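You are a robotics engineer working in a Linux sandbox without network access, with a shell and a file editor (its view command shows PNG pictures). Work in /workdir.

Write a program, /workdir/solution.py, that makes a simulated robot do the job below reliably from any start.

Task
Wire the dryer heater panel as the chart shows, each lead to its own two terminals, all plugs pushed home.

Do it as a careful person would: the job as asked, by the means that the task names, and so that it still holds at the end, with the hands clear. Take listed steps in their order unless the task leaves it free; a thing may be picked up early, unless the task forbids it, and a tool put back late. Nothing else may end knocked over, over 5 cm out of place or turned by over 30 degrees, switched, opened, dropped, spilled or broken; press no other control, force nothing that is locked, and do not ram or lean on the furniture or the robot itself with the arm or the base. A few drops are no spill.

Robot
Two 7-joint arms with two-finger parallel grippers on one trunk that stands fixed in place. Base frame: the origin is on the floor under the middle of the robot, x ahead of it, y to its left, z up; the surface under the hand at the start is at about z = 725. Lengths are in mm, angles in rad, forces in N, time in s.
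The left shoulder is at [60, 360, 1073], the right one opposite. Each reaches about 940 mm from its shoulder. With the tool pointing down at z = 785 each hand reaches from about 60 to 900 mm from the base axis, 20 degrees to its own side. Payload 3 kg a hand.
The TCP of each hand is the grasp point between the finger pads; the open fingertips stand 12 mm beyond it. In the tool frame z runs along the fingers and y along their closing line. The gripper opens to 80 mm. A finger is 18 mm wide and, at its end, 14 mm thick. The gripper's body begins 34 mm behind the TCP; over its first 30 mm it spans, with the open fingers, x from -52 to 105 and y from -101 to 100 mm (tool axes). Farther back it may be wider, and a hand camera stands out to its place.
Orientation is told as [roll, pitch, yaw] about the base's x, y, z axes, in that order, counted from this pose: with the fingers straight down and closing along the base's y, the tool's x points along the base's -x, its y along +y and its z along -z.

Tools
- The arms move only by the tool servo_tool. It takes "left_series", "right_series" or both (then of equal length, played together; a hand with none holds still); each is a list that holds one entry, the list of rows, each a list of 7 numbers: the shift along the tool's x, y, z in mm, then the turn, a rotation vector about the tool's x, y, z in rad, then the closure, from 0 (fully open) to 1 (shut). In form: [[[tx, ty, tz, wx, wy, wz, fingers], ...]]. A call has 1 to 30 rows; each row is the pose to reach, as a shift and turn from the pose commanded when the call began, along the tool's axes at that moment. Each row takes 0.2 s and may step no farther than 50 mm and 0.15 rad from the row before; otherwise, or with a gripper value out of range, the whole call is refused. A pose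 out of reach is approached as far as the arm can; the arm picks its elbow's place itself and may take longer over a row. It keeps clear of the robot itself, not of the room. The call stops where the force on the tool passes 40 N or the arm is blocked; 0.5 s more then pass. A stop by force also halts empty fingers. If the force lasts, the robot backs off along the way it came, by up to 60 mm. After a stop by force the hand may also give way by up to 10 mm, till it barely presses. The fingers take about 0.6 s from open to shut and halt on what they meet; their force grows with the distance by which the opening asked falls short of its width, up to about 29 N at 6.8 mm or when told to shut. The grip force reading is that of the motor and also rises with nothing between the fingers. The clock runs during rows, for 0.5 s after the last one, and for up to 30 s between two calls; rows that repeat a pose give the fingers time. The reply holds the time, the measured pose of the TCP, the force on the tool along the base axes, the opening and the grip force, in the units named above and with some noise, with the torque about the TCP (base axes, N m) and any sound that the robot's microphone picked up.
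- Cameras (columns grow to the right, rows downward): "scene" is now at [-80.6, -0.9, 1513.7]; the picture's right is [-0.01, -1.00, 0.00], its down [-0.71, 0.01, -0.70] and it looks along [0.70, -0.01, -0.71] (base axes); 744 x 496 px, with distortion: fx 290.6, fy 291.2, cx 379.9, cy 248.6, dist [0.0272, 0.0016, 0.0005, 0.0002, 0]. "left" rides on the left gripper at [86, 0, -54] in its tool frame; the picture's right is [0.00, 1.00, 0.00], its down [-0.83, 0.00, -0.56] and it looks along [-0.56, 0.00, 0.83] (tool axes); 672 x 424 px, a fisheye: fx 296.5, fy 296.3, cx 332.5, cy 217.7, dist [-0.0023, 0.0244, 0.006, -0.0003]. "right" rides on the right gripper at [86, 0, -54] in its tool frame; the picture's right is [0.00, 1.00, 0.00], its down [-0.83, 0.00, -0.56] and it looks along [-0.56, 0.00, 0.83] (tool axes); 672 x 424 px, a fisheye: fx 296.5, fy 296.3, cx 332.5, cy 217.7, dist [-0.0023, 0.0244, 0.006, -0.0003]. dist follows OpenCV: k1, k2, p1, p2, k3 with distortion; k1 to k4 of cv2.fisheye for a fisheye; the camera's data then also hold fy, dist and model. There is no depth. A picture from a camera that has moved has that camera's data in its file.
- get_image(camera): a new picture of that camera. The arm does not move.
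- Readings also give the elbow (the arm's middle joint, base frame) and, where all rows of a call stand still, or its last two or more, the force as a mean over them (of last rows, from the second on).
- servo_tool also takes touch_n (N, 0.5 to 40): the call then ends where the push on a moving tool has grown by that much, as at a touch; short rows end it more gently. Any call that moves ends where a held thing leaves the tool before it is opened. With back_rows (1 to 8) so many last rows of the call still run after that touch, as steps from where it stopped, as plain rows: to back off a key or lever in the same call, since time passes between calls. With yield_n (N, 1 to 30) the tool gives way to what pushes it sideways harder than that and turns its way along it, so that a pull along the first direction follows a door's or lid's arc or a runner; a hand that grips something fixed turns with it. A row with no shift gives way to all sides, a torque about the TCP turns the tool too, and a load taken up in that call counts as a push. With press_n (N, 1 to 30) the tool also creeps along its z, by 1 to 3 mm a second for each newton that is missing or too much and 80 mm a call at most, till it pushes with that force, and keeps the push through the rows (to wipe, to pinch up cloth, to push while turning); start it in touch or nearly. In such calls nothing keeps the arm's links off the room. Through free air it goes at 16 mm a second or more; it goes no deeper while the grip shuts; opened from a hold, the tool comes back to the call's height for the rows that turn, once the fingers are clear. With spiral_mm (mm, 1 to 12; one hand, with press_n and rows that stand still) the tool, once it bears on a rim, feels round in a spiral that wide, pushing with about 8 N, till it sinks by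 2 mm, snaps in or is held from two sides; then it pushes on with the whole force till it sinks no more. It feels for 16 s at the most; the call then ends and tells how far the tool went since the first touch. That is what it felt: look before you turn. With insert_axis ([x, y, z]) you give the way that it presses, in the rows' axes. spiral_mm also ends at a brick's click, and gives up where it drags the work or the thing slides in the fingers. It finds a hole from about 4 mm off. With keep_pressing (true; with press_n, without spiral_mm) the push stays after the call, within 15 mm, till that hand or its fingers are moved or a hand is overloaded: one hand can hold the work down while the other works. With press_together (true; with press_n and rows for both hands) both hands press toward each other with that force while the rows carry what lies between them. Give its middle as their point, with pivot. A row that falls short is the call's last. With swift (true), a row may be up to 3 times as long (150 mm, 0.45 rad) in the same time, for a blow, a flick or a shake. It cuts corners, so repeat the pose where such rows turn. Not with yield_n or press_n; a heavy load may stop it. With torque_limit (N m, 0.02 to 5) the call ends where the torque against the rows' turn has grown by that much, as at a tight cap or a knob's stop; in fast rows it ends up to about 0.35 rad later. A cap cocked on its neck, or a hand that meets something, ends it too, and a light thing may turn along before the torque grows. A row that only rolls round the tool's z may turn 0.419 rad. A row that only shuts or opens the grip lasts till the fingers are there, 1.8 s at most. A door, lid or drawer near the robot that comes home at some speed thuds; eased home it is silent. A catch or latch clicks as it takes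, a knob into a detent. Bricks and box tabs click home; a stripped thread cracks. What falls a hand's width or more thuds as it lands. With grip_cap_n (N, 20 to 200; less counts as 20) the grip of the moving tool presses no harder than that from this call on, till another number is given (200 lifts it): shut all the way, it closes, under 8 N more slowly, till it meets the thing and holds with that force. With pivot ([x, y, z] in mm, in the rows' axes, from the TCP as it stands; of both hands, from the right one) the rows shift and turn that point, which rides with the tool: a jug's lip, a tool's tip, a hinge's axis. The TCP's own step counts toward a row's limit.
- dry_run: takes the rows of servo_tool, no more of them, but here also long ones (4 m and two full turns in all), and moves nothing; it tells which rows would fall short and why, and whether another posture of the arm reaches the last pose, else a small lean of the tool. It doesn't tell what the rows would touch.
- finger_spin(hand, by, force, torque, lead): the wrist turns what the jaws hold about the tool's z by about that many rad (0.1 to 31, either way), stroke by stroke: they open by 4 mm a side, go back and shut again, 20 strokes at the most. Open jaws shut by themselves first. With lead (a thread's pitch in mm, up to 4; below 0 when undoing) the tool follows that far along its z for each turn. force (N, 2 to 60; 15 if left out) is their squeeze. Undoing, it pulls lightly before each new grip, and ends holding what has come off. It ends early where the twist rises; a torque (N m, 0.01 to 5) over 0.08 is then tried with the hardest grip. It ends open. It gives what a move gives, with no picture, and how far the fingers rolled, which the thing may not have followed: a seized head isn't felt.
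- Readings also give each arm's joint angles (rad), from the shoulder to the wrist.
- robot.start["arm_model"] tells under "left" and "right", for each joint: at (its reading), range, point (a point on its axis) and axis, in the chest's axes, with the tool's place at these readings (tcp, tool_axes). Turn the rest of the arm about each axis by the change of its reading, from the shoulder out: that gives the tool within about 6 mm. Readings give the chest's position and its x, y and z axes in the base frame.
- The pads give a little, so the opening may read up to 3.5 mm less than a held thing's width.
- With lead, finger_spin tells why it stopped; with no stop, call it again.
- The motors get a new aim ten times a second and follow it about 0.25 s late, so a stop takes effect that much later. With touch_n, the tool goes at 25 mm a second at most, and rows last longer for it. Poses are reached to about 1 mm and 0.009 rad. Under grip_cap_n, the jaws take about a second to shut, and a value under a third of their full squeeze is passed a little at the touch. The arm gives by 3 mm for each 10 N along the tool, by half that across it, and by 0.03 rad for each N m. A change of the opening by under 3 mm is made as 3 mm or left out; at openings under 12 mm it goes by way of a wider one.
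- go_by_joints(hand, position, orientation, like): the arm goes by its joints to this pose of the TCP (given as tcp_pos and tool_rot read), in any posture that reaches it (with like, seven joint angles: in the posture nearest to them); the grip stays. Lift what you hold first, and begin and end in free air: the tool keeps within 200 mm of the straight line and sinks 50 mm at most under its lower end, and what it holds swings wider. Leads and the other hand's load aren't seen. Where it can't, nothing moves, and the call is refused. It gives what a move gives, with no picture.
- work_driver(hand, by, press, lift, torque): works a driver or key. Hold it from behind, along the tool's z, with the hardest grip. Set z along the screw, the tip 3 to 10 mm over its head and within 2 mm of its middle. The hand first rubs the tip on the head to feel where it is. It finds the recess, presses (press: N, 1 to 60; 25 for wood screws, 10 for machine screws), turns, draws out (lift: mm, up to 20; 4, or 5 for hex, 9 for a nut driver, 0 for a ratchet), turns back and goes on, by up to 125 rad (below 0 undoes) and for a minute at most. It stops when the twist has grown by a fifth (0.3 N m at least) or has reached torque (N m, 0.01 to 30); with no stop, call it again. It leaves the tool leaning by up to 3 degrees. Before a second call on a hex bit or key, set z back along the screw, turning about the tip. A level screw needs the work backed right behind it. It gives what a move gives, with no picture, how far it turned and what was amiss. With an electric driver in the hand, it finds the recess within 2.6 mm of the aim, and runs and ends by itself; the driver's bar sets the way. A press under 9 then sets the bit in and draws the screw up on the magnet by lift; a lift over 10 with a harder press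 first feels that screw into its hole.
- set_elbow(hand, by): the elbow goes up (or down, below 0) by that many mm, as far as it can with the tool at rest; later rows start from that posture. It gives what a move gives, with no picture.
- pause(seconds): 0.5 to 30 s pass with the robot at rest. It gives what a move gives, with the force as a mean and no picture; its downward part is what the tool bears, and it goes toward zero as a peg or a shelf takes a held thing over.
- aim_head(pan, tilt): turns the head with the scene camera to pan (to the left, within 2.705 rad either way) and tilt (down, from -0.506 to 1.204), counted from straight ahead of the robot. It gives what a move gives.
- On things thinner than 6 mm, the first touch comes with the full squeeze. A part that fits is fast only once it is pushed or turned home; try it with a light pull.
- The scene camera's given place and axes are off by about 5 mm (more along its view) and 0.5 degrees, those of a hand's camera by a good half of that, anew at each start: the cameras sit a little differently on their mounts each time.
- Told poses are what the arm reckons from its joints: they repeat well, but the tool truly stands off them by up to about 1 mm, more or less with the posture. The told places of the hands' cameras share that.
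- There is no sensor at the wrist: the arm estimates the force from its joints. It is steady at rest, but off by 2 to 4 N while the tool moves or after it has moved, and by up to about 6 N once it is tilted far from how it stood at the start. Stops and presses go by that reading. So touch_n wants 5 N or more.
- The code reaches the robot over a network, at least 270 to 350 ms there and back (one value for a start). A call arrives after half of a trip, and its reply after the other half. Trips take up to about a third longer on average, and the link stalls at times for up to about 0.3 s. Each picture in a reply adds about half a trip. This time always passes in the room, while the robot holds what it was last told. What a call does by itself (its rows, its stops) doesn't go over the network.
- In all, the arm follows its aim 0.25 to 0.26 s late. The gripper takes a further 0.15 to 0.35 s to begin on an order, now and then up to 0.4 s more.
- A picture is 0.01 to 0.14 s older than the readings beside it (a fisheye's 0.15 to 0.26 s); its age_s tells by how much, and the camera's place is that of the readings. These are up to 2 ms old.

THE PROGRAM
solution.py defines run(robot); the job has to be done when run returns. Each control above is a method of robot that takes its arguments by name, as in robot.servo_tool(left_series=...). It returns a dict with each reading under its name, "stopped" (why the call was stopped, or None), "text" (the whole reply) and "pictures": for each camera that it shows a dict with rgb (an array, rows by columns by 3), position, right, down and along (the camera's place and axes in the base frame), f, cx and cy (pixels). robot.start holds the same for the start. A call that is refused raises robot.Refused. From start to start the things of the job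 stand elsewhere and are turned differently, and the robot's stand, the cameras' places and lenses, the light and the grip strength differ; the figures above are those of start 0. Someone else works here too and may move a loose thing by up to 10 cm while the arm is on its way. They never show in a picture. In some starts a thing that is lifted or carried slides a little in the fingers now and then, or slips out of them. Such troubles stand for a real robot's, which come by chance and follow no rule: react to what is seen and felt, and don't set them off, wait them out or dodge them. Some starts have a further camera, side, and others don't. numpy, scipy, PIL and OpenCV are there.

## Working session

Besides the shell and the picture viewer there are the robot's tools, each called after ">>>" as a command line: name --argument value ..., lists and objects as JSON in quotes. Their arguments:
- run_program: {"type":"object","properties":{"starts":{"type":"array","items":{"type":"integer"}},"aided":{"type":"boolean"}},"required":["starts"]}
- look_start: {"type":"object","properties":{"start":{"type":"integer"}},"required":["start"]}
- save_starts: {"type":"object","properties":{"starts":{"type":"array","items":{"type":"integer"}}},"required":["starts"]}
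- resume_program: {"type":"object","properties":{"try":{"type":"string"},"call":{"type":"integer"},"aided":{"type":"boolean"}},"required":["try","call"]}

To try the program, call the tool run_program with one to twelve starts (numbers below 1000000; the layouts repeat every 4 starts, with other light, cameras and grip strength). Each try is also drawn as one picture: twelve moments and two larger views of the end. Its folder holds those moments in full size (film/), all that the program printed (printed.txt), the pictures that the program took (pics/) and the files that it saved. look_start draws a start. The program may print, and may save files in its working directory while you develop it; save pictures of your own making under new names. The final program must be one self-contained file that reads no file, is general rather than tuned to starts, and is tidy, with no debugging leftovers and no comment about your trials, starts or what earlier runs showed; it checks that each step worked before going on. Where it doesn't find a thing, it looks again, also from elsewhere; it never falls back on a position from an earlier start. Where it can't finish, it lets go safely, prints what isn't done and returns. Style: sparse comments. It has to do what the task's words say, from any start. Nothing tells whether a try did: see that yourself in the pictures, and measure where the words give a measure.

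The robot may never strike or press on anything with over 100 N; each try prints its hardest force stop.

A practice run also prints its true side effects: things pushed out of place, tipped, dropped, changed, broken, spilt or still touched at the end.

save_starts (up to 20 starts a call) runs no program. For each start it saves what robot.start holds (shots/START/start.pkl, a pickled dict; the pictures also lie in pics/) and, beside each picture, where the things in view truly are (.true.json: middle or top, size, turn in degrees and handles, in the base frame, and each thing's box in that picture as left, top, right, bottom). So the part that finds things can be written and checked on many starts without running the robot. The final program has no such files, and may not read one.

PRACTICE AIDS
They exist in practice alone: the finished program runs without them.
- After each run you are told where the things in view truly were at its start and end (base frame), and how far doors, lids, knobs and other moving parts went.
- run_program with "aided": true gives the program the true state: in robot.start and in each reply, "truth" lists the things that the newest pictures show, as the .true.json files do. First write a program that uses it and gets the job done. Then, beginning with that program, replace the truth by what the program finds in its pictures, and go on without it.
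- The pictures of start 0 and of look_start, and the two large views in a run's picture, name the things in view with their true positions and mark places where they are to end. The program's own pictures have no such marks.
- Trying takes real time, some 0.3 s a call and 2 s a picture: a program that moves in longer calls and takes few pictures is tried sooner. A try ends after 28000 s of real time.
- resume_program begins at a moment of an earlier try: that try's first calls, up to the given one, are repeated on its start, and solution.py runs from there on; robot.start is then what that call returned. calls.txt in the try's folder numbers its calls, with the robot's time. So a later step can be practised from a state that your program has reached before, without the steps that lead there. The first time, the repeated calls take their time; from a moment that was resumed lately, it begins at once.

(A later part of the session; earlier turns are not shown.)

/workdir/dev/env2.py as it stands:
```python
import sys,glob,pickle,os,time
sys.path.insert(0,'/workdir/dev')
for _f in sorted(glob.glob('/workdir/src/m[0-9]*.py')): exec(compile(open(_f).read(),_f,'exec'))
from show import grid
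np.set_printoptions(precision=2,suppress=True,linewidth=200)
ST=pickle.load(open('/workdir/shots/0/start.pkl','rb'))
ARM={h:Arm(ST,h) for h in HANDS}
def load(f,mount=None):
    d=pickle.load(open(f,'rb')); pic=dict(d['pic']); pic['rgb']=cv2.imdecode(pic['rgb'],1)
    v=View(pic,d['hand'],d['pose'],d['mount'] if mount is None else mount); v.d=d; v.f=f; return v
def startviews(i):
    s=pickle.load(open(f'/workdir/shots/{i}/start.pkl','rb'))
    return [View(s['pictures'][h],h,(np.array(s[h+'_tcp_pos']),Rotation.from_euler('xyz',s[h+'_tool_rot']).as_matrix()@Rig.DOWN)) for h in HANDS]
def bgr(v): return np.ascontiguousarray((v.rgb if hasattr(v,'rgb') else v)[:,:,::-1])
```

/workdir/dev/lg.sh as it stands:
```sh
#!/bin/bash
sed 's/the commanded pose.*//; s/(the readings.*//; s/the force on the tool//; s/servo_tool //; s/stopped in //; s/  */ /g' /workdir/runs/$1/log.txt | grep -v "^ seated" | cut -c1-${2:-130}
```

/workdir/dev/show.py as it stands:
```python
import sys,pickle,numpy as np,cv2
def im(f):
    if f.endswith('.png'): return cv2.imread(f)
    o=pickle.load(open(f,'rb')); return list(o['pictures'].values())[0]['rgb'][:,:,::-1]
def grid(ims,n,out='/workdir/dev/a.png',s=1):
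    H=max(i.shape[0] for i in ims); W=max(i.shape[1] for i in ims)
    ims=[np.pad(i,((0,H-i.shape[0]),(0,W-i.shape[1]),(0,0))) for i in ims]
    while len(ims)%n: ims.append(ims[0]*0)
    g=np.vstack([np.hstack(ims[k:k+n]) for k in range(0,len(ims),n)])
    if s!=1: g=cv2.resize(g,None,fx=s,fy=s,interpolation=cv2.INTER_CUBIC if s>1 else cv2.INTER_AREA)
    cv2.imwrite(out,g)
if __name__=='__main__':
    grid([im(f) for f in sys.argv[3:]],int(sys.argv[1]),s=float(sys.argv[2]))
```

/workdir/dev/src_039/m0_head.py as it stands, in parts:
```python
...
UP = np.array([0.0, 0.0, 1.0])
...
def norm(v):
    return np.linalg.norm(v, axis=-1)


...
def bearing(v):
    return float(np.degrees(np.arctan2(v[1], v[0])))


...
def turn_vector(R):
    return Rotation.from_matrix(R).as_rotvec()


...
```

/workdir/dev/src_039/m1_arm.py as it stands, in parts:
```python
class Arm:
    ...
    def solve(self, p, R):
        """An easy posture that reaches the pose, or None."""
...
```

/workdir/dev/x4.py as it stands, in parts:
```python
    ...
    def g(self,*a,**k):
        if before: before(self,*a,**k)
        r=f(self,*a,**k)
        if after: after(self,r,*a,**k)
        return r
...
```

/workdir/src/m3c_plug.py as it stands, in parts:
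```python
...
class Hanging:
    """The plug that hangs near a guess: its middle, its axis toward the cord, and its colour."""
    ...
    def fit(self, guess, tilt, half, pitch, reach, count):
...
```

>>> run_program --starts '[46,47,48,49]' --aided true

```text
start 46: the program ran to its end; ended at 2239 s after 1101 calls; force stops 0; side effects: none; picture: runs/044_start46/film.png
truly, at the start (base frame, mm): red lead middle [756.0, -323.0, 729.0]; red plug middle [631.0, -273.0, 730.0], turned 160.0 degrees; red plug middle [883.0, -367.0, 730.0], turned 164.0 degrees; orange lead middle [797.0, 425.0, 728.0]; orange plug middle [662.0, 429.0, 730.0], turned -175.0 degrees; orange plug middle [932.0, 421.0, 730.0], turned 171.0 degrees; yellow lead middle [703.0, 267.0, 728.0]; yellow plug middle [570.0, 246.0, 730.0], turned -165.0 degrees; yellow plug middle [836.0, 288.0, 730.0], turned -178.0 degrees; blue lead middle [772.0, 308.0, 728.0]; blue plug middle [638.0, 325.0, 730.0], turned -180.0 degrees; blue plug middle [906.0, 292.0, 730.0], turned 167.0 degrees; purple lead middle [679.0, -211.0, 728.0]; purple plug middle [548.0, -180.0, 730.0], turned 173.0 degrees; purple plug middle [811.0, -241.0, 730.0], turned 160.0 degrees; white lead middle [773.0, -304.0, 728.0]
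truly, at the end (base frame, mm): red lead middle [681.0, 118.0, 836.0]; red plug middle [690.0, 161.0, 772.0], turned 58.0 degrees; red plug middle [691.0, 49.0, 773.0], turned -92.0 degrees; orange lead middle [760.0, -27.0, 823.0]; orange plug middle [691.0, 11.0, 773.0], turned 2.0 degrees; orange plug middle [790.0, -101.0, 772.0], turned -72.0 degrees; yellow lead middle [749.0, -106.0, 821.0]; yellow plug middle [691.0, -139.0, 773.0], turned 18.0 degrees; yellow plug middle [790.0, -139.0, 772.0], turned -85.0 degrees; blue lead middle [740.0, -36.0, 820.0]; blue plug middle [690.0, -101.0, 772.0], turned -70.0 degrees; blue plug middle [790.0, 11.0, 772.0], turned -108.0 degrees; purple lead middle [795.0, 101.0, 843.0]; purple plug middle [790.0, 49.0, 773.0], turned 85.0 degrees; purple plug middle [790.0, 161.0, 772.0], turned 60.0 degrees; white lead middle [755.0, 172.0, 823.0]
FAULT F1 102 purple right [788.6  46.4 940. ]
Setback 105 purple _carry2<plug_first what it held left the tool
FAULT R2 306 blue left
Setback 306 blue _pi2<plug_second regrip
FAULT H 482 white left [790.3 201.1 802.9]
Setback 485 white confirm_grips<push_in<_pi2<plug_first a plug slipped in the fingers
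FAULT F2 658 red left [725.2 288.  941. ]
Setback 661 red _carry2<plug_first what it held left the tool
FAULT G2 863 orange left [687.4   9.8 802.8]
Setback 867 orange confirm_grips<push_in<_pi2<plug_second a plug slipped in the fingers
All leads are plugged in as the chart shows.

start 47: the program ran to its end; ended at 2869 s after 1486 calls; force stops 1, the hardest at 40 N; side effects: heater blue lead a on the floor; heater blue lead b on the floor; picture: runs/044_start47/film.png
truly, at the start (base frame, mm): red lead middle [679.0, -275.0, 728.0]; red plug middle [545.0, -266.0, 730.0], turned -177.0 degrees; red plug middle [814.0, -281.0, 730.0], turned 172.0 degrees; orange lead middle [766.0, 412.0, 728.0]; orange plug middle [635.0, 443.0, 730.0], turned 173.0 degrees; orange plug middle [898.0, 383.0, 730.0], turned 160.0 degrees; yellow lead middle [751.0, 272.0, 728.0]; yellow plug middle [620.0, 303.0, 730.0], turned 173.0 degrees; yellow plug middle [882.0, 241.0, 730.0], turned 159.0 degrees; blue lead middle [695.0, 376.0, 728.0]; blue plug middle [572.0, 431.0, 730.0], turned 164.0 degrees; blue plug middle [819.0, 323.0, 730.0], turned 151.0 degrees; purple lead middle [735.0, -226.0, 728.0]; purple plug middle [601.0, -219.0, 730.0], turned -176.0 degrees; purple plug middle [870.0, -232.0, 730.0], turned 170.0 degrees; white lead middle [707.0, -358.0, 728.0]
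truly, at the end (base frame, mm): red lead middle [700.0, 103.0, 841.0]; red plug middle [690.0, 49.0, 773.0], turned 127.0 degrees; red plug middle [690.0, 161.0, 772.0], turned 99.0 degrees; orange lead middle [756.0, -24.0, 815.0]; orange plug middle [690.0, 11.0, 772.0], turned 53.0 degrees; orange plug middle [790.0, -101.0, 773.0], turned -81.0 degrees; yellow lead middle [749.0, -111.0, 826.0]; yellow plug middle [690.0, -139.0, 772.0], turned 1.0 degrees; yellow plug middle [790.0, -139.0, 772.0], turned -97.0 degrees; blue lead middle [548.0, -220.0, 27.0]; blue plug middle [619.0, -244.0, 5.0], turned -156.0 degrees; blue plug middle [529.0, -234.0, 6.0], turned -177.0 degrees; purple lead middle [804.0, 99.0, 807.0]; purple plug middle [790.0, 161.0, 772.0], turned 100.0 degrees; purple plug middle [790.0, 49.0, 772.0], turned 73.0 degrees; white lead middle [738.0, 186.0, 781.0]
e lead was not found
Setback 1198 blue find_lead<lift the blue lead was not found
Setback 1222 blue find_lead<lift the blue lead was not found
Setback 1246 blue find_lead<lift the blue lead was not found
Setback 1270 blue find_lead<lift the blue lead was not found
Setback 1294 blue find_lead<lift the blue lead was not found
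Setback 1318 blue find_lead<lift the blue lead was not found
Setback 1460 blue find_lead<lift the blue lead was not found
Setback 1484 blue find_lead<lift the blue lead was not found
EXC _attempt:1512 < connect:1381 < work:1406 < run:1413 < run:1522 RuntimeError('too many')

start 48: the program ran to its end; ended at 3190 s after 1581 calls; force stops 0; side effects: none; picture: runs/044_start48/film.png
truly, at the start (base frame, mm): red lead middle [766.0, -244.0, 728.0]; red plug middle [640.0, -283.0, 730.0], turned -173.0 degrees; red plug middle [882.0, -177.0, 730.0], turned -150.0 degrees; orange lead middle [742.0, 393.0, 728.0]; orange plug middle [609.0, 413.0, 730.0], turned 178.0 degrees; orange plug middle [875.0, 374.0, 730.0], turned 164.0 degrees; yellow lead middle [787.0, 302.0, 728.0]; yellow plug middle [652.0, 296.0, 730.0], turned -171.0 degrees; yellow plug middle [921.0, 309.0, 730.0], turned 176.0 degrees; blue lead middle [694.0, 272.0, 728.0]; blue plug middle [559.0, 267.0, 730.0], turned -170.0 degrees; blue plug middle [828.0, 278.0, 730.0], turned 177.0 degrees; purple lead middle [790.0, -241.0, 729.0]; purple plug middle [658.0, -212.0, 730.0], turned 160.0 degrees; purple plug middle [923.0, -261.0, 730.0], turned -174.0 degrees; white lead middle [792.0, -363.0, 728.0]
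truly, at the end (base frame, mm): red lead middle [657.0, 297.0, 730.0]; red plug middle [548.0, 359.0, 731.0], turned 71.0 degrees; red plug middle [735.0, 321.0, 730.0], turned 15.0 degrees; orange lead middle [750.0, -33.0, 829.0]; orange plug middle [690.0, 11.0, 772.0], turned -88.0 degrees; orange plug middle [790.0, -101.0, 772.0], turned -68.0 degrees; yellow lead middle [743.0, -110.0, 820.0]; yellow plug middle [690.0, -139.0, 772.0], turned 0.0 degrees; yellow plug middle [790.0, -139.0, 772.0], turned -103.0 degrees; blue lead middle [756.0, -61.0, 808.0]; blue plug middle [790.0, 11.0, 772.0], turned -96.0 degrees; blue plug middle [690.0, -101.0, 772.0], turned -74.0 degrees; purple lead middle [510.0, 52.0, 726.0]; purple plug middle [557.0, 32.0, 731.0], turned -166.0 degrees; purple plug middle [533.0, 47.0, 731.0], turned -11.0 degrees; white lead middle [742.0, 177.0, 835.0]
to_stage<lay_down the left hand was stopped: it fell short
Setback 1055 red go<park<clear_hands the left hand was stopped: it fell short
FAULT F2 1135 orange left [722.4  13.4 941.3]
Setback 1138 orange _carry2<plug_first what it held left the tool
FAULT G2 1351 yellow left [ 686.4 -141.7  803.2]
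Setback 1435 yellow push_in<_pi2<plug_second the plug did not go into terminal 6
Setback 1551 purple find_lead<lift the purple lead was not found
Setback 1579 purple find_lead<lift the purple lead was not found
EXC _attempt:1512 < connect:1381 < work:1406 < run:1413 < run:1522 RuntimeError('too many')

start 49: the program ran to its end; ended at 2617 s after 1286 calls; force stops 0; side effects: none; picture: runs/044_start49/film.png
truly, at the start (base frame, mm): red lead middle [771.0, -229.0, 729.0]; red plug middle [646.0, -280.0, 730.0], turned -166.0 degrees; red plug middle [895.0, -177.0, 730.0], turned -156.0 degrees; orange lead middle [770.0, 429.0, 728.0]; orange plug middle [636.0, 444.0, 730.0], turned -180.0 degrees; orange plug middle [904.0, 416.0, 730.0], turned 167.0 degrees; yellow lead middle [689.0, 289.0, 728.0]; yellow plug middle [554.0, 296.0, 730.0], turned -177.0 degrees; yellow plug middle [823.0, 283.0, 730.0], turned 170.0 degrees; blue lead middle [754.0, 327.0, 728.0]; blue plug middle [619.0, 333.0, 730.0], turned -175.0 degrees; blue plug middle [889.0, 323.0, 730.0], turned 172.0 degrees; purple lead middle [765.0, -235.0, 728.0]; purple plug middle [632.0, -218.0, 730.0], turned -171.0 degrees; purple plug middle [898.0, -251.0, 730.0], turned 172.0 degrees; white lead middle [678.0, -359.0, 728.0]
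truly, at the end (base frame, mm): red lead middle [710.0, 91.0, 792.0]; red plug middle [690.0, 161.0, 772.0], turned 60.0 degrees; red plug middle [690.0, 49.0, 772.0], turned 150.0 degrees; orange lead middle [759.0, -28.0, 815.0]; orange plug middle [691.0, 11.0, 773.0], turned 17.0 degrees; orange plug middle [790.0, -101.0, 772.0], turned -42.0 degrees; yellow lead middle [741.0, -99.0, 806.0]; yellow plug middle [689.0, -140.0, 773.0], turned 1.0 degrees; yellow plug middle [790.0, -139.0, 772.0], turned -92.0 degrees; blue lead middle [737.0, -32.0, 807.0]; blue plug middle [690.0, -102.0, 773.0], turned -27.0 degrees; blue plug middle [790.0, 11.0, 772.0], turned -130.0 degrees; purple lead middle [788.0, 101.0, 842.0]; purple plug middle [790.0, 49.0, 773.0], turned 99.0 degrees; purple plug middle [790.0, 161.0, 772.0], turned 61.0 degrees; white lead middle [751.0, 169.0, 812.0]
lug_first regrip
Setback 376 blue push_in<_pi2<plug_first the plug did not go into terminal 10
FAULT G 431 blue left [722.7 124.4 880.9]
FAULT F1 613 white left [790.5 200.7 940.5]
Setback 616 white _carry2<plug_first what it held left the tool
FAULT R2 811 red left
Setback 811 red _pi2<plug_second regrip
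FAULT H 1012 orange right [ 790.7 -105.6  803.5]
Setback 1016 orange confirm_grips<push_in<_pi2<plug_first a plug slipped in the fingers
FAULT F2 1190 yellow left [694.9 -45.6 939.8]
Setback 1193 yellow _carry2<plug_first what it held left the tool
All leads are plugged in as the chart shows.
```

```bash
cd /workdir; for s in 46 49; do echo "#### $s"; dev/lg.sh 044_start$s 140 | grep -E "hang|hover|FAULT|Setback|SLOW|failed" | sed 's/err \[[^]]*\]//; s/ahead/a/; s/left \(-\?[0-9.]*\) down/l \1 d/' ; done | cut -c1-110
```

```text
#### 46
 hang 61 left [ 2.6 6.1 -5.3]  tilt (2, 85.0) [-2. 3.] [92. 95. 90. 88.] purple
 hang 90 right [-3.9 -3.2 -4.1]  tilt (3, 90.0) [-3. -2.] [94. 94. 90. 85.] purple
FAULT F1 102 purple right [788.6 46.4 940. ]
Setback 105 purple _carry2<plug_first what it held left the tool
 hang 129 right [-2.8 3.2 -6.6]  tilt (7, 96.0) [-3. -7.] [95. 93. 91. 89.] purple
 hover right a 2.4 l 0.2 d 0.0 tilt 4 gap 11.2 lean 26
 hover left a 2.9 l 0.4 d 2.0 tilt 5 gap 10.8 lean 26
 hang 237 right [ 1. -7.9 -4.9]  tilt (1, -93.0) [ 2. -2.] [95. 95. 83. 86.] blue
 hang 265 left [ 3.9 1.3 -4.1]  tilt (3, -91.0) [0. 4.] [96. 96. 89. 88.] blue
 hover right a 4.3 l -0.4 d 3.8 tilt 2 gap 11.0 lean 26
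FAULT R2 306 blue left
Setback 306 blue _pi2<plug_second regrip
 hang 333 left [-10.4 -2.9 10.6]  tilt (33, -124.0) [-10. 28.] [90. 91. 92. 94.] blue
 hover right a 0.4 l 0.2 d 0.5 tilt 1 gap 11.2 lean 26
 hover left a 2.1 l 0.0 d 3.2 tilt 2 gap 9.9 lean 25
 hang 437 left [ 2.1 8.1 -5.3]  tilt (90, -36.0) [-2. 3.] [81. 81. 62. 87.] None
 hang 466 right [-2.9 -3.2 -3.1] err None tilt None [-3. -2.] [90. 89. 85. 72.] None
 hover left a 107.0 l -64.5 d -80.8 tilt 2 gap 11.0 lean 26
FAULT H 482 white left [790.3 201.1 802.9]
Setback 485 white confirm_grips<push_in<_pi2<plug_first a plug slipped in the fingers
 hang 505 left [ 3.3 -6. 0.8]  tilt (25, 99.0) [ 5. 34.] [86. 79. 46. 93.] None
 hang 619 left [ 1.3 5.9 -5.6]  tilt (1, 85.0) [-1. 5.] [90. 97. 93. 85.] red
 hang 646 right [-3.4 -3.7 -4.3]  tilt (2, 92.0) [-3. -2.] [92. 91. 87. 87.] red
FAULT F2 658 red left [725.2 288. 941. ]
Setback 661 red _carry2<plug_first what it held left the tool
 hang 684 left [-31.1 -15.6 -0.6]  tilt (33, 170.0) [-33. -1.] [95. 69. 97. 82.] red
 hover right a 2.0 l -0.4 d 1.0 tilt 3 gap 11.2 lean 26
 hover left a 0.8 l 0.2 d 3.4 tilt 3 gap 9.9 lean 26
 hang 788 right [ 1.3 -8.6 -5.6]  tilt (1, -92.0) [ 0. -3.] [92. 88. 79. 87.] orange
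 hang 816 left [ 3.1 2.6 -3.8]  tilt (2, -92.0) [0. 5.] [94. 96. 91. 85.] orange
 hover right a 4.3 l 0.5 d 2.2 tilt 3 gap 11.2 lean 26
 hover left a 0.8 l -0.7 d 3.5 tilt 5 gap 11.2 lean 26
FAULT G2 863 orange left [687.4 9.8 802.8]
Setback 867 orange confirm_grips<push_in<_pi2<plug_second a plug slipped in the fingers
 hang 896 left [ 1.3 -18.1 -6.7]  tilt (20, -100.0) [ 5. 17.] [92. 96. 92. 86.] orange
 hover right a 0.1 l 0.4 d 0.9 tilt 2 gap 11.2 lean 26
 hover left a 1.7 l 0.3 d 4.1 tilt 0 gap 11.0 lean 26
 hang 996 right [ 2.6 -5.9 -4.6]  tilt (1, -90.0) [3. 0.] [93. 91. 79. 88.] yellow
 hang 1024 left [ 4.1 -1. -3.6]  tilt (3, -95.0) [0. 4.] [94. 95. 89. 83.] yellow
 hover right a 2.9 l -0.6 d 2.8 tilt 1 gap 11.2 lean 26
 hover left a 0.5 l 0.3 d 2.2 tilt 3 gap 11.0 lean 26
#### 49
 hang 70 left [ 2.3 6.4 -5. ]  tilt (1, 85.0) [-2. 3.] [92. 96. 88. 90.] purple
 hang 99 right [-2.6 -3.8 -4.9]  tilt (2, 91.0) [-2. 0.] [92. 97. 91. 90.] purple
FAULT R1 111 purple right
Setback 111 purple _pi2<plug_first regrip
 hang 131 right [-0.2 -4.5 -2.9]  tilt (5, 100.0) [ 0. -5.] [95. 96. 87. 91.] purple
 hover right a 2.2 l 0.1 d 1.7 tilt 2 gap 10.6 lean 26
 hover left a 3.2 l 0.7 d 3.1 tilt 5 gap 11.0 lean 26
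 hang 242 right [ 0.7 -6.5 -4.8]  tilt (1, -92.0) [ 2. -2.] [91. 96. 81. 89.] blue
 hang 267 left [ 4.1 2.1 -3.9]  tilt (3, -90.0) [0. 4.] [95. 96. 89. 92.] blue
 hover right a 4.9 l 0.7 d 4.4 tilt 2 gap 11.0 lean 26
 press failed 374 2.5/2.7 1.9/1.6 3.1/2.8 2.9/2.8 2.4/2.3 2.5/2.2 2.2/1.9 2.0/1.6 1.6/1.4 1.2/0.7 0.8/-0.3 P22
Setback 376 blue push_in<_pi2<plug_first the plug did not go into terminal 10
 hang 396 right [16.5 5. 0.1]  tilt (12, -105.0) [-9. -7.] [96. 96. 65. 92.] blue
 hover right a 2.8 l -0.5 d 4.3 tilt 4 gap 10.6 lean 26
FAULT G 431 blue left [722.7 124.4 880.9]
 hang 460 left [-8.4 -9. 21.4]  tilt (49, -103.0) [-16. 44.] [80. 86. 81. 95.] blue
 hover right a 0.6 l 0.1 d 1.3 tilt 2 gap 10.3 lean 26
 hover left a -0.2 l 0.5 d 3.1 tilt 5 gap 11.0 lean 8
 hang 574 left [ 1.5 4.6 -5.9] err None tilt None [0. 3.] [83. 90. 77. 88.] None
 hang 603 right [-2.8 -1.8 -1.6] err None tilt None [-2. 0.] [88. 95. 80. 86.] None
FAULT F1 613 white left [790.5 200.7 940.5]
Setback 616 white _carry2<plug_first what it held left the tool
 hang 639 left [-0.8 -7. 2. ] err None tilt None [ 0. 40.] [74. 79. 55. 96.] None
 hang 742 left [ 2.6 6.8 -5.6]  tilt (1, 85.0) [-2. 3.] [93. 96. 92. 87.] red
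 hang 771 right [-3.3 -3.8 -2.2]  tilt (3, 92.0) [-3. -2.] [92. 94. 89. 90.] red
 hover right a 3.3 l -0.3 d 1.5 tilt 2 gap 11.4 lean 26
FAULT R2 811 red left
Setback 811 red _pi2<plug_second regrip
 hang 838 left [ 1. -4.1 10.4]  tilt (40, 32.0) [19. 34.] [90. 92. 82. 95.] red
 hover right a 0.4 l -0.7 d 4.2 tilt 1 gap 9.9 lean 26
 hover left a 2.9 l 1.1 d 4.5 tilt 7 gap 9.9 lean 22
 hang 962 right [ 1.3 -8.4 -4.4]  tilt (1, -92.0) [1. 0.] [94. 93. 80. 87.] orange
 hang 996 left [ 4.6 -1.8 -2.8]  tilt (3, -94.0) [0. 5.] [93. 96. 88. 86.] orange
 hover right a 3.0 l -0.3 d 3.1 tilt 1 gap 11.4 lean 26
FAULT H 1012 orange right [ 790.7 -105.6 803.5]
Setback 1016 orange confirm_grips<push_in<_pi2<plug_first a plug slipped in the fingers
 hang 1039 right [5.8 2.3 2.8]  tilt (37, -71.0) [ 3. -35.] [95. 83. 64. 93.] orange
 hover right a 2.2 l -0.3 d 7.1 tilt 2 gap 11.0 lean 19
 hover left a -0.4 l -0.4 d 3.4 tilt 4 gap 11.0 lean 26
 hang 1144 right [ 0.8 -8.6 -4.6]  tilt (1, -93.0) [ 2. -2.] [93. 93. 80. 86.] yellow
 hang 1177 left [ 4.4 -0.3 -2.6]  tilt (3, -93.0) [0. 4.] [92. 96. 85. 86.] yellow
FAULT F2 1190 yellow left [694.9 -45.6 939.8]
Setback 1193 yellow _carry2<plug_first what it held left the tool
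 hang 1213 left [ 0.2 -31.3 -30.5]  tilt (9, -101.0) [-4. 8.] [93. 95. 96. 84.] yellow
 hover right a 2.5 l 0.1 d 2.1 tilt 2 gap 11.4 lean 26
 hover left a -0.3 l 0.4 d 4.1 tilt 3 gap 10.3 lean 26
```

```bash
cd /workdir; cat > dev/st2.py <<'EOF'
import sys,re,glob,numpy as np
np.set_printoptions(precision=1,suppress=True,linewidth=200)
for d in sys.argv[1:]:
    clean=True; R={'left':[],'right':[]}; cur={}
    for l in open(d+'/log.txt'):
        if l.startswith('====='): clean='white' not in l
        if l.startswith(('FAULT','Setback')): clean=False
        if not clean: continue
        m=re.search(r'hang \d+ (\w+) \[.*?\] err \[(.*?)\].*\[(.*?)\] \[.*?\] \w+$',l)
        if m:
            h=m[1]; s=1 if h=='right' else -1; e=np.array(m[2].split(),float); ax=np.array(m[3].split(),float); cur=[e[1]*s,e[0],e[2],ax[1]*s]; pushed=[]
        m=re.search(r'pushed (\S+)',l)
        if m: pushed.append(float(m[1]))
        m=re.search(r'taken (\w+) ahead (\S+) left (\S+) down (\S+)',l)
        if m and cur: R[m[1]].append(cur+[pushed[-1],len(pushed),float(m[2]),float(m[4])])
    for h in R:
        if R[h]: print(d[5:],h,len(R[h]),'err ahead,x,z | pitch | pushed n | taken ahead down',np.mean(R[h],0),'sd',np.std(R[h],0))
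EOF
python3 dev/st2.py runs/044_* runs/037_start3[2-6] | sed 's/err ahead.*down//'
```

```text
044_start46 left 5  [-0.4  0.   0.5 -4.2  0.7  1.   2.3  2.6] sd [0.9 0.3 0.2 0.7 0.6 0.  1.4 1. ]
044_start46 right 5  [-1.6  0.4  0.9 -1.8  0.3  1.   3.2  1.9] sd [1.1 0.4 0.3 1.  0.4 0.  1.3 1.4]
044_start47 left 5  [-0.7 -0.2  2.2 -2.4  0.9  1.2  2.3  3.8] sd [0.8 0.2 0.3 1.4 1.2 0.4 0.8 0.4]
044_start47 right 6  [ 0.8  0.2  2.8 -5.2  0.4  1.2  0.2  4.3] sd [0.8 0.4 0.5 6.7 0.6 0.4 1.6 0.8]
044_start48 left 5  [ 0.3 -0.9  1.2 -2.2  0.8  1.   1.5  2.8] sd [0.2 0.2 0.4 1.3 0.9 0.  1.1 0.7]
044_start48 right 5  [-0.7 -0.8  2.  -1.8  0.4  1.   2.4  3.1] sd [0.7 0.1 0.2 1.  0.5 0.  0.7 0.8]
044_start49 left 5  [ 0.4  0.5  0.6 -3.8  0.7  1.   1.   2.7] sd [0.8 0.3 0.4 0.7 0.7 0.  1.9 1.2]
044_start49 right 5  [-1.8 -0.1  1.4 -1.2  0.7  1.4  3.5  2.6] sd [0.7 0.3 0.3 1.  0.8 0.5 1.  0.9]
037_start32 left 5  [ 0.9  0.  -0.7 -8.6 -0.8  1.  -1.9  0.5] sd [0.4 0.4 0.3 1.9 1.1 0.  1.  0.6]
037_start32 right 5  [-0.8 -0.5 -0.  -3.8 -0.6  1.   0.8  0.9] sd [0.3 0.5 0.2 1.  0.9 0.  0.2 0.4]
037_start33 left 5  [ 0.4  0.6  2.2 -6.4 -0.8  1.  -0.2  4.4] sd [0.5 0.3 0.3 2.7 1.  0.  1.1 0.7]
037_start33 right 5  [-0.5  0.5  2.5 -5.   0.4  1.   1.7  3.4] sd [0.2 0.5 0.2 1.3 1.  0.  1.3 0.6]
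037_start34 left 5  [-0.5 -0.6  2.1 -7.8 -0.4  1.   0.8  3.4] sd [0.1 0.3 0.2 1.9 0.7 0.  1.  1. ]
037_start34 right 5  [ 0.1 -1.1  2.8 -4.4  0.3  1.   1.1  4. ] sd [0.4 0.3 0.4 1.2 0.5 0.  0.7 0.8]
037_start35 left 5  [ 1.2  0.2  0.5 -8.   0.1  1.  -0.5  2.2] sd [0.4 0.1 0.2 1.3 0.6 0.  1.  0.7]
037_start35 right 5  [-0.8  0.3  0.5 -7.2  0.2  1.   1.7  2.1] sd [0.6 0.2 0.3 1.3 1.3 0.  1.1 0.7]
037_start36 left 5  [ 0.5 -0.   2.2 -7.8 -0.5  1.  -0.1  3.1] sd [0.5 0.3 0.4 2.3 0.7 0.  0.8 0.9]
037_start36 right 5  [-0.2 -0.5  2.6 -2.   0.   1.   1.1  4.1] sd [0.4 0.3 0.3 1.1 0.5 0.  0.9 0.6]
```

```bash
cd /workdir; cat > dev/t20.py <<'EOF'
exec(open('/workdir/dev/env2.py').read())
from multiprocessing import Pool
cv2.setNumThreads(1)
def groups(d):
    fs=sorted(glob.glob(d+'/v*_locate.pkl')); i=0; out=[]
    while i+4<len(fs):
        hs=[f.split('_')[-2] for f in fs[i:i+5]]
        if len(set(hs[:4]))==1 and hs[4]!=hs[0]: out.append(fs[i:i+5]); i+=5
        else: i+=1
    return out
def one(g):
    V=[load(f) for f in g]; V[1].ground=V[0].rgb; V=V[1:]; c=V[0].d['note']
    T=[t for v in V[::-1] for t in (v.d['truth'] or []) if t['name']==c+' plug' and t['centre'][2]<880 and t['centre'][2]>745]
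    if not T: return None
    t=T[0]; H=Hanging(V,np.array([568,29,795.])); tilt=turn_vector(Rotation.align_vectors([H.axis],[UP])[0].as_matrix())[:2]
    m4=H.middle.copy(); f=H.found; H.views=V[1:]; m3=H.fit(m4,tilt,10,.4,4,33)[1]
    s=1 if V[0].hand=='right' else -1
    Ts=[[x['centre'] for x in v.d['truth'] if x['name']==c+' plug' and 745<x['centre'][2]<880] for v in V]
    sw=np.ptp([x[0] for x in Ts if x],axis=0)
    return g[0][5:],s,t['tilt'],(m4-t['centre'])*[1,s,1],(m3-t['centre'])*[1,s,1],sw,np.degrees(np.arcsin(H.axis[:2]))*[1,s],f
if __name__=='__main__':
    G=[g for d in sys.argv[1:] for g in groups(d)]
    R=[r for r in Pool(os.cpu_count()).map(one,G) if r]
    for big in (0,1):
      for s in (-1,1):
        Q=[r for r in R if (r[2]>6)==big and r[1]==s]
        for k,n in ((3,'4v'),(4,'3v'),(5,'swing')): A=np.array([r[k] for r in Q]); print(big,s,len(Q),n,A.mean(0),A.std(0))
    for r in R:
        if r[2]>12: print(r[0][:20],r[2],r[6].round(),round(np.degrees(np.arcsin(min(1,norm(np.sin(np.radians(r[6]))))))),r[3].round(1),r[4].round(1),r[7])
EOF
nproc; time python3 dev/t20.py runs/044_*
```

```text
2
0 -1 20 4v [-0.13 -0.11  1.18] [0.54 0.89 0.72]
0 -1 20 3v [-0.13  0.05  1.35] [0.54 0.75 0.87]
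0 -1 20 swing [0.1  0.85 0.  ] [0.3  1.11 0.  ]
0 1 22 4v [-0.13 -0.96  1.77] [0.49 1.1  0.76]
0 1 22 3v [-0.13 -0.52  1.76] [0.49 0.92 0.83]
0 1 22 swing [0.05 0.73 0.14] [0.21 1.05 0.34]
1 -1 13 4v [12.78 -5.14 -1.52] [23.91 10.05  5.47]
1 -1 13 3v [12.76 -5.01 -1.38] [23.88  9.5   5.75]
1 -1 13 swing [0.   0.08 0.  ] [0.   0.27 0.  ]
1 1 17 4v [10.92 -7.89 -7.69] [23.86 19.16 23.2 ]
1 1 17 3v [10.8  -7.98 -7.07] [23.68 19.52 22.25]
1 1 17 swing [0.12 0.12 0.  ] [0.32 0.32 0.  ]
044_start46/v0323_le 33 [-10. -27.] 29 [-0.2 -0.7  1.7] [-0.2 -0.7  1.4] True
044_start46/v0674_le 33 [-33.   1.] 33 [0.2 1.1 0.3] [-0.   1.3  0.1] True
044_start46/v0886_le 20 [  5. -17.] 18 [-0.4 -0.3  1.3] [-0.4 -0.1  1.3] True
044_start47/v0504_le 25 [-11. -37.] 39 [ 55.9 -22.3  -9.2] [ 54.9 -26.3  -5.2] False
044_start47/v0517_le 25 [ -7. -22.] 23 [ 56.2 -24.5  -9.7] [ 56.4 -20.5 -11. ] False
044_start47/v0530_le 25 [ -9. -30.] 31 [ 57.2 -23.6 -14.7] [ 57.7 -19.6 -16.7] False
044_start47/v0841_ri 36 [  0. -35.] 35 [0.3 0.1 3.2] [ 0.3 -0.2  3.4] True
044_start47/v1047_le 18 [  2. -18.] 18 [-0.6 -0.9  3.1] [-0.6 -1.4  3.6] True
044_start47/v1350_ri 28 [-13. -20.] 24 [0.2 2.  2.7] [0.2 2.2 2.9] True
044_start48/v0148_ri 36 [ -8. -34.] 35 [ 58.3 -27.8 -32.4] [ 57.8 -28.8 -28.9] False
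044_start48/v0161_ri 36 [-10.  -8.] 13 [ 69.2 -75.6 -88. ] [ 68.7 -75.4 -85.2] False
044_start48/v0174_ri 36 [ -8. -37.] 38 [ 59.2 -28.3 -36.3] [ 58.7 -32.3 -33.3] False
044_start48/v0216_ri 35 [37. -1.] 37 [0.1 0.7 1.7] [-0.2  0.7  1.7] True
044_start48/v0258_ri 35 [34.  5.] 34 [0.3 0.5 2.3] [0.1 0.8 2.3] True
044_start48/v0287_ri 37 [34.  5.] 34 [-0.2 -0.2  1.5] [-0.2  0.   1.8] True
044_start48/v0318_ri 37 [35.  6.] 36 [-0.2  0.   2. ] [-0.2  0.   2. ] True
044_start48/v0372_ri 35 [33.  0.] 33 [-0.1 -0.1  2.1] [-0.1  0.1  2.1] True
044_start48/v0404_ri 18 [16.  3.] 16 [-0.2 -0.4  1.9] [-0.2 -0.1  2.1] True
044_start48/v0432_le 15 [-15.   5.] 16 [-0.8 -0.2  1.4] [-0.8 -0.7  1.4] True
044_start48/v0562_ri 38 [ -6. -35.] 36 [-0.6 -1.4  2.3] [-0.6 -0.4  2.3] True
044_start48/v0963_ri 19 [ 7. 27.] 28 [-0.9 -0.8  1.2] [-0.9  0.2  1.2] True
044_start49/v0450_le 49 [-14. -44.] 48 [-0.7  0.7  1.2] [-0.7  1.2  0.9] True
044_start49/v0828_le 40 [ 19. -32.] 39 [1.  0.4 1.4] [1.2 0.4 1.9] True
044_start49/v1029_ri 37 [  5. -34.] 34 [ 0.4 -1.7  0.9] [ 0.4 -1.5  1.1] True
real	0m44.867s
user	1m23.355s
sys	0m2.406s
```

```bash
cd /workdir; for s in 47 48; do echo "#### $s"; dev/lg.sh 044_start$s 150 | grep -vE "pushed|taken|^ \[|find_lead" | sed 's/err \[[^]]*\]//; s/ahead/a/; s/left \(-\?[0-9.]*\) down/l \1 d/' | awk '/=====/{if(bad)printf "%s",buf; buf="";bad=0} {buf=buf $0 "\n"} /Setback.*(take|push_in<|stopped|grasp)/{if($0!~/slipped/)bad=1} END{if(bad)printf "%s",buf}' ; done | cut -c1-130
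```

```text
#### 47
===== blue 382 766.0
 lifted 392 left [575. 429.7 739.2] 10.8 (58, 234.0)
 hang 409 right [ 2.8 -5.6 -4.9]  tilt (1, -98.0) [ 0. -3.] [95. 92. 85. 83.] blue
 hang 443 left [ 4.6 -0.3 -2.1]  tilt (3, -85.0) [0. 3.] [93. 97. 87. 83.] blue
 hover right a -0.4 l 0.4 d 3.2 tilt 3 gap 10.8 lean 26
 in 472 T10 right 80.0 shift [-0.3 -0. 0.1] end -8.3 2 -0.7/-4.0 P3+
 hover left a 2.6 l 0.3 d 3.9 tilt 2 gap 11.0 lean 26
FAULT G2 481 blue left [687.6 -97.7 804.3]
Setback 485 blue confirm_grips<push_in<_pi2<plug_second a plug slipped in the fingers
NOHANG 540 ([560.0, -46.0, 798.0], 25)
 lifted 569 right [ 793. -305.1 739.3] 10.8 (58, 234.0)
Setback 572 blue go<raise_to_stage the right hand was stopped: it fell short
Setback 578 blue go<raise_to_stage the right hand was stopped: it fell short
Setback 584 blue go<raise_to_stage the right hand was stopped: it fell short
Setback 590 blue go<raise_to_stage the right hand was stopped: it fell short
Setback 596 blue go<raise_to_stage the right hand was stopped: it fell short
Setback 602 blue go<raise_to_stage the right hand was stopped: it fell short
Setback 610 blue go<raise_to_stage<lay_down the right hand was stopped: it fell short
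Setback 615 blue go<park<clear_hands the right hand was stopped: it fell short
OUT 8:27/0 OUT 9:44/101 1:29/107 7:24/127
===== yellow 935 1842.5
 lifted 945 left [621.5 303.3 739.9] 10.8 (58, 234.0)
 hang 962 right [ 0.7 -9. -2.8]  tilt (1, -92.0) [ 2. -2.] [92. 90. 81. 88.] yellow
 hang 988 left [ 3.8 -0.7 -2.4]  tilt (3, -92.0) [2. 2.] [93. 95. 85. 80.] yellow
 hover right a 1.2 l 0.3 d 5.1 tilt 2 gap 11.0 lean 26
 in 1021 T12 right 90.0 shift [-0.3 0.2 -0.1] end -6.7 2 1.0/-1.9 P5+
FAULT G 1021 yellow left [789.5 -4.3 882.8]
Setback 1036 yellow go<raise_to_stage the right hand was stopped: it fell short
 hang 1057 left [ 5.3 -7.7 3.3]  tilt (18, -107.0) [ 2. 18.] [94. 97. 81. 87.] yellow
 hover right a -0.1 l -0.2 d 2.8 tilt 1 gap 11.0 lean 26
 in 1089 T12 right 90.0 shift [-0.1 0.2 -0.1] end -9.4 2 -0.8/-4.1 P3+
 hover left a 0.5 l -0.2 d 5.2 tilt 2 gap 9.8 lean 26
 in 1111 T6 left 30.0 shift [-0.7 -0.7 0.1] end -7.5 2 2.1/-1.4 P3+
#### 48
===== purple 30 65.4
 dragged [ 695.8 -220. 738. ] 36.0 [ 622.1 -232.9 738. ]
 lifted 53 right [ 619.2 -235.7 739.9] 10.8 (58, 234.0)
 hang 70 left [ 1.6 9.5 -4.4]  tilt (1, 85.0) [-2. 0.] [94. 96. 91. 90.] purple
 hang 99 right [-4.1 0.5 -2.9]  tilt (2, 92.0) [ 0. -2.] [93. 96. 91. 89.] purple
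 hover right a 1.4 l -0.4 d 3.5 tilt 3 gap 11.0 lean 26
 in 129 T9 right 70.0 shift [0. 0.4 0.5] end -8.6 2 -0.3/-3.4 P4+
FAULT G 129 purple left [755.6 177.5 880.8]
NOHANG 184 ([556.0, 106.0, 830.0], 36)
 lifted 209 left [677.7 393.8 740.4] 11.0 (58, 234.0)
 hang 226 right [21.7 40. 29.6]  tilt (35, -15.0) [37. -1.] [82. 72. 68. 89.] purple
 lifted 251 left [698.4 370. 738.8] 10.8 (58, 234.0)
 hang 268 right [33.9 27.8 31.1]  tilt (35, -7.0) [34. 6.] [85. 70. 51. 80.] purple
Setback 276 purple take the fingers missed the hanging plug
 hang 297 right [34.6 29.2 30.5]  tilt (37, -9.0) [34. 5.] [86. 70. 51. 81.] purple
Setback 307 purple take the fingers missed the hanging plug
 hang 328 right [32.4 27.3 30.1]  tilt (37, -9.0) [35. 6.] [87. 70. 49. 85.] purple
Setback 336 purple take the fingers missed the hanging plug
 lifted 365 left [692.7 368.2 739.5] 9.9 (58, 234.0)
 hang 382 right [35.7 22.4 31.1]  tilt (35, -13.0) [33. 0.] [86. 72. 47. 80.] purple
Setback 393 purple take the fingers missed the hanging plug
 hang 414 right [36.7 22.1 22.9]  tilt (18, -17.0) [16. 3.] [84. 65. 44. 80.] purple
 hang 442 left [-18. -6.4 7.4]  tilt (15, -10.0) [-15. -5.] [88. 93. 95. 90.] purple
Setback 455 purple reach_for<take the hanging plug gave way to the gripper
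===== red 831 1706.8
 dragged [ 712.1 -272.7 738. ] 72.0 [ 701.9 -250.7 738. ]
 lifted 854 right [ 704.1 -263.4 739.3] 10.8 (58, 234.0)
 hang 871 left [ 0.8 9.4 -4.4]  tilt (1, 86.0) [-3. 2.] [94. 95. 92. 77.] red
 hang 900 right [-4.1 -2.3 -1.9]  tilt (2, 91.0) [-2. 0.] [93. 90. 89. 77.] red
 hover right a 3.3 l -0.9 d 2.1 tilt 1 gap 11.3 lean 26
FAULT H 914 red right [687.6 157.6 803.5]
 press failed 951 8.3/8.2 7.9/6.9 P25-
 pressed right a -12.8 l -0.9 d -1.4 tilt 80 gap 9.9 lean 26
Setback 953 red push_in<_pi2<plug_first the plug did not go into terminal 2
 hang 973 right [-3.1 0.7 -0.7]  tilt (19, 103.0) [ 7. 27.] [84. 89. 87. 77.] red
 dragged [679.8 442.3 738. ] 48.0 [678.6 438.6 738. ]
 lifted 1009 left [707. 422.3 738.6] 10.8 (58, 234.0)
Setback 1012 red go<raise_to_stage the left hand was stopped: it fell short
Setback 1018 red go<raise_to_stage the left hand was stopped: it fell short
Setback 1024 red go<raise_to_stage the left hand was stopped: it fell short
Setback 1030 red go<raise_to_stage the left hand was stopped: it fell short
Setback 1036 red go<raise_to_stage the left hand was stopped: it fell short
Setback 1042 red go<raise_to_stage the left hand was stopped: it fell short
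Setback 1050 red go<raise_to_stage<lay_down the left hand was stopped: it fell short
Setback 1055 red go<park<clear_hands the left hand was stopped: it fell short
===== yellow 1241 2484.9
 dragged [727.9 293.6 738. ] 72.0 [633.4 329.1 738. ]
 lifted 1262 left [634.7 305.2 740.5] 10.8 (58, 234.0)
 hang 1279 right [ -0.8 -10.7 -4.6]  tilt (1, -94.0) [ 2. -2.] [93. 85. 82. 84.] yellow
 hang 1304 left [ 3.9 0.2 -2.9]  tilt (2, -93.0) [0. 4.] [92. 95. 85. 76.] yellow
 hover right a 2.9 l -0.3 d 2.5 tilt 3 gap 11.3 lean 26
 in 1342 T12 right 90.0 shift [ 0.5 -0.9 0.6] end -9.7 2 0.6/-3.7 P13+
 hover left a 0.2 l 0.2 d 2.9 tilt 4 gap 11.0 lean 26
FAULT G2 1351 yellow left [ 686.4 -141.7 803.2]
 probes 10.1/-13.9 7.9/-11.3 8.6/-10.9 8.0/-11.1 7.6/-10.6 8.0/-11.3
 probing left a -19.0 l -0.0 d 3.3 tilt 90 gap 9.9 lean 26
 probes 10.1/-13.9 7.9/-11.3 8.6/-10.9 8.0/-11.1 7.6/-10.6 8.0/-11.3 8.2/-11.1 7.9/-10.8 7.3/-10.4 8.5/-11.3 8.1/-11.9 7.9/-10.9 7
 probing left a -19.5 l -0.4 d 3.3 tilt 90 gap 9.9 lean 26
Setback 1435 yellow push_in<_pi2<plug_second the plug did not go into terminal 6
 hang 1462 left [ -3.6 -12.8 -1.6]  tilt (10, -118.0) [ 3. -3.] [84. 97. 94. 53.] yellow
 hover right a 0.7 l -0.6 d 1.8 tilt 0 gap 11.0 lean 26
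 in 1488 T12 right 90.0 shift [ 0.4 -0.8 0.5] end -8.8 2 -1.5/-8.5 P0+
 hover left a 1.0 l -0.2 d 2.0 tilt 8 gap 9.9 lean 26
 in 1508 T6 left 30.0 shift [ 0.4 -0.1 -0.2] end -9.5 2 0.3/-2.8 P4+
```

```bash
cd /workdir; grep -E "^   \[(57[0-9]|58[0-3]|6[01][0-9]|103[0-9]) " runs/044_start47/log.txt | cut -c1-330 | head -14; python3 - <<'EOF'
exec(open('/workdir/dev/env2.py').read())
for f in ['runs/044_start47/v0573_right_setback.pkl','runs/044_start47/v0574_right_setback.pkl','runs/044_start47/v0580_right_setback.pkl','runs/044_start47/v1038_right_setback.pkl','runs/044_start48/v1013_left_setback.pkl','runs/044_start48/v1019_left_setback.pkl']+sorted(glob.glob('runs/044_start47/v056*grasp*')+glob.glob('runs/044_start48/v100*grasp*')):
    if os.path.exists(f):
        v=load(f); p,R=v.pose; print(f[5:],p,'yaw',round(bearing(-R[:,0])),R[:,2],ARM[v.hand].solve(p,R))
print(ARM['right'].low,ARM['right'].high)
EOF
```

```text
   [572 servo_tool t=1158.2] ['right hand out of reach, approached as far as the arm can: row 6 (row 6: joint 2, 7 at its end (1 is at the shoulder); short by 9.0 mm and 0.087 rad)']
   [578 servo_tool t=1164.1] ['right hand out of reach, approached as far as the arm can: row 1 (row 1: joint 2, 7 at its end (1 is at the shoulder); short by 11.0 mm and 0.087 rad)']
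   [602 servo_tool t=1185.2] ['right hand out of reach, approached as far as the arm can: row 1 (row 1: joint 2, 7 at its end (1 is at the shoulder); short by 12.0 mm and 0.105 rad)']
   [610 servo_tool t=1192.5] ['right hand out of reach, approached as far as the arm can: row 1 (row 1: joint 2, 7 at its end (1 is at the shoulder); short by 12.0 mm and 0.105 rad)']
   [613 servo_tool t=1194.8] ['heard: thud, thud']
   [614 servo_tool t=1195.8] ['heard: thud, thud']
   [615 servo_tool t=1196.8] ['right hand out of reach, approached as far as the arm can: row 1 (row 1: joint 2, 7 at its end (1 is at the shoulder); short by 5.0 mm and 0.105 rad)']
   [1033 servo_tool t=2049.7] ['heard: pop']
   [1036 servo_tool t=2060.0] ['right hand out of reach, approached as far as the arm can: row 9 (row 9: the arm would meet the other arm; short by 7.0 mm and 0.017 rad)']
044_start47/v0574_right_setback.pkl [ 568.3 -244.2 1028.8] yaw -155 [ 0.01  0.   -1.  ] [ 0.09 -0.03  0.14  2.22  0.    0.94 -3.35]
044_start47/v0580_right_setback.pkl [ 568.1 -243.2 1089.6] yaw -156 [ 0.01  0.   -1.  ] [ 0.12 -0.09  0.1   2.13  0.01  1.1  -3.35]
044_start47/v1038_right_setback.pkl [567.1 -19.9 993.7] yaw 90 [ 0.    0.02 -1.  ] [ 0.26  0.27  0.35  1.94 -0.1   0.93 -0.92]
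044_start48/v1013_left_setback.pkl [ 567.2  305.1 1030.1] yaw 163 [ 0. -0. -1.] [ 0.05 -0.07  0.06  2.26  0.01  0.95 -3.35]
044_start48/v1019_left_setback.pkl [ 567.2  303.8 1090.1] yaw 164 [ 0. -0. -1.] [ 0.05 -0.13  0.06  2.17  0.01  1.1  -3.32]
044_start47/v0565_right_grasp.pkl [ 798.6 -303.5  888.6] yaw -120 [ 0.  0. -1.] [ 0.57  0.96 -0.73  1.31  0.65  1.12  1.86]
044_start48/v1003_left_grasp.pkl [679.2 438.8 887.1] yaw 33 [-0.  0. -1.] [-0.11  0.46 -0.02  1.93  0.01  0.75  0.45]
044_start48/v1005_left_grasp.pkl [707.9 420.3 888.6] yaw 105 [-0. -0. -1.] [-0.08  0.53 -0.01  1.81  0.01  0.8   1.72]
[-2.86 -1.73 -2.86  0.1  -2.86 -0.58 -3.65] [2.86 1.73 2.86 3.04 2.86 3.12 2.08]
```

```bash
cd /workdir; cat > dev/t21.py <<'EOF'
exec(open('/workdir/dev/env2.py').read())
for d in sys.argv[1:]:
    print(d); row=[]; n=0
    for f in sorted(glob.glob(d+'/v*.pkl')):
        k=f.split('_',3)[3][:-4] if 0 else os.path.basename(f)[:-4].split('_',2)[2]
        if k not in('locate','reach_for','taken'): continue
        D=pickle.load(open(f,'rb')); T=[t['centre'] for t in D['truth'] or [] if t['name']==D['note']+' plug' and 760<t['centre'][2]<900]
        if T: row.append((k[0],T[0]))
        if k=='taken':
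            s=1 if D['hand']=='right' else -1
            if row and n<7: print('  ',D['hand'],' '.join('%s%+d'%(a,(c[1]-row[0][1][1])*s) for a,c in row))
            row=[]; n+=1
EOF
python3 dev/t21.py runs/037_start32 runs/037_start35 runs/044_start46 runs/044_start49
```

```text
runs/037_start32
   left l+0 l+0 l+0 r-1 t+0
   right l+0 l+0 l+0 r-2 t+0
   right l+0 l+0 l+0 r-1 t+0
   left l+0 l+0 l+0 r-2 t+0
   right l+0 l+0 l+0 r-2
   left l+0 l+0 l+0 r-2 t-1
runs/037_start35
   left l+0 l+1 l+1 r+2 t+3
   right l+0 l+0 l+0 r+0 t+1
   right l+0 l-1 l-1 r-1 t+0
   left l+0 l-1 l-1 r-1 t+0
   left l+0 l+1 r+3 r+3 r+4 t+5
   right l+0 l-1 l-1 r-2 t-1
   left l+0 l+0 l+0 r-1 t-1
runs/044_start46
   left l+0 l-5 l-2 l-2 l-2 r-1 t+0
   right l+0 l-4 l-4 l-4 l-4 r-4 t-3
   right l+0 l-1 l-1 l-1 l-1 r-1 t+0
   right l+0 l-5 l-5 l-3 l-3 r-3 t-2
   left l+0 l-2 l-2 l-2 l-2 r+0 t+1
   left l+0 l-1 l-1 l-1 l-1 r+0 t+1
runs/044_start49
   left l+0 l-5 l-3 l-2 l-2 r-1 t+0
   right l+0 l-3 l-3 l-3 l-3 r-3 t-1
   right l+0 l-2 l-2 l-2 l-2 r-2 t-1
   right l+0 l-5 l-2 l-2 l-2 r-2 t+0
   left l+0 l-3 l-3 l-3 l-3 r-3 t-2
   right l+0 l-2 l-2 l-2 l-2 r-2 t-1
   left l+0 l-1 l-1 l-1 l-1 r-1 t+1
```

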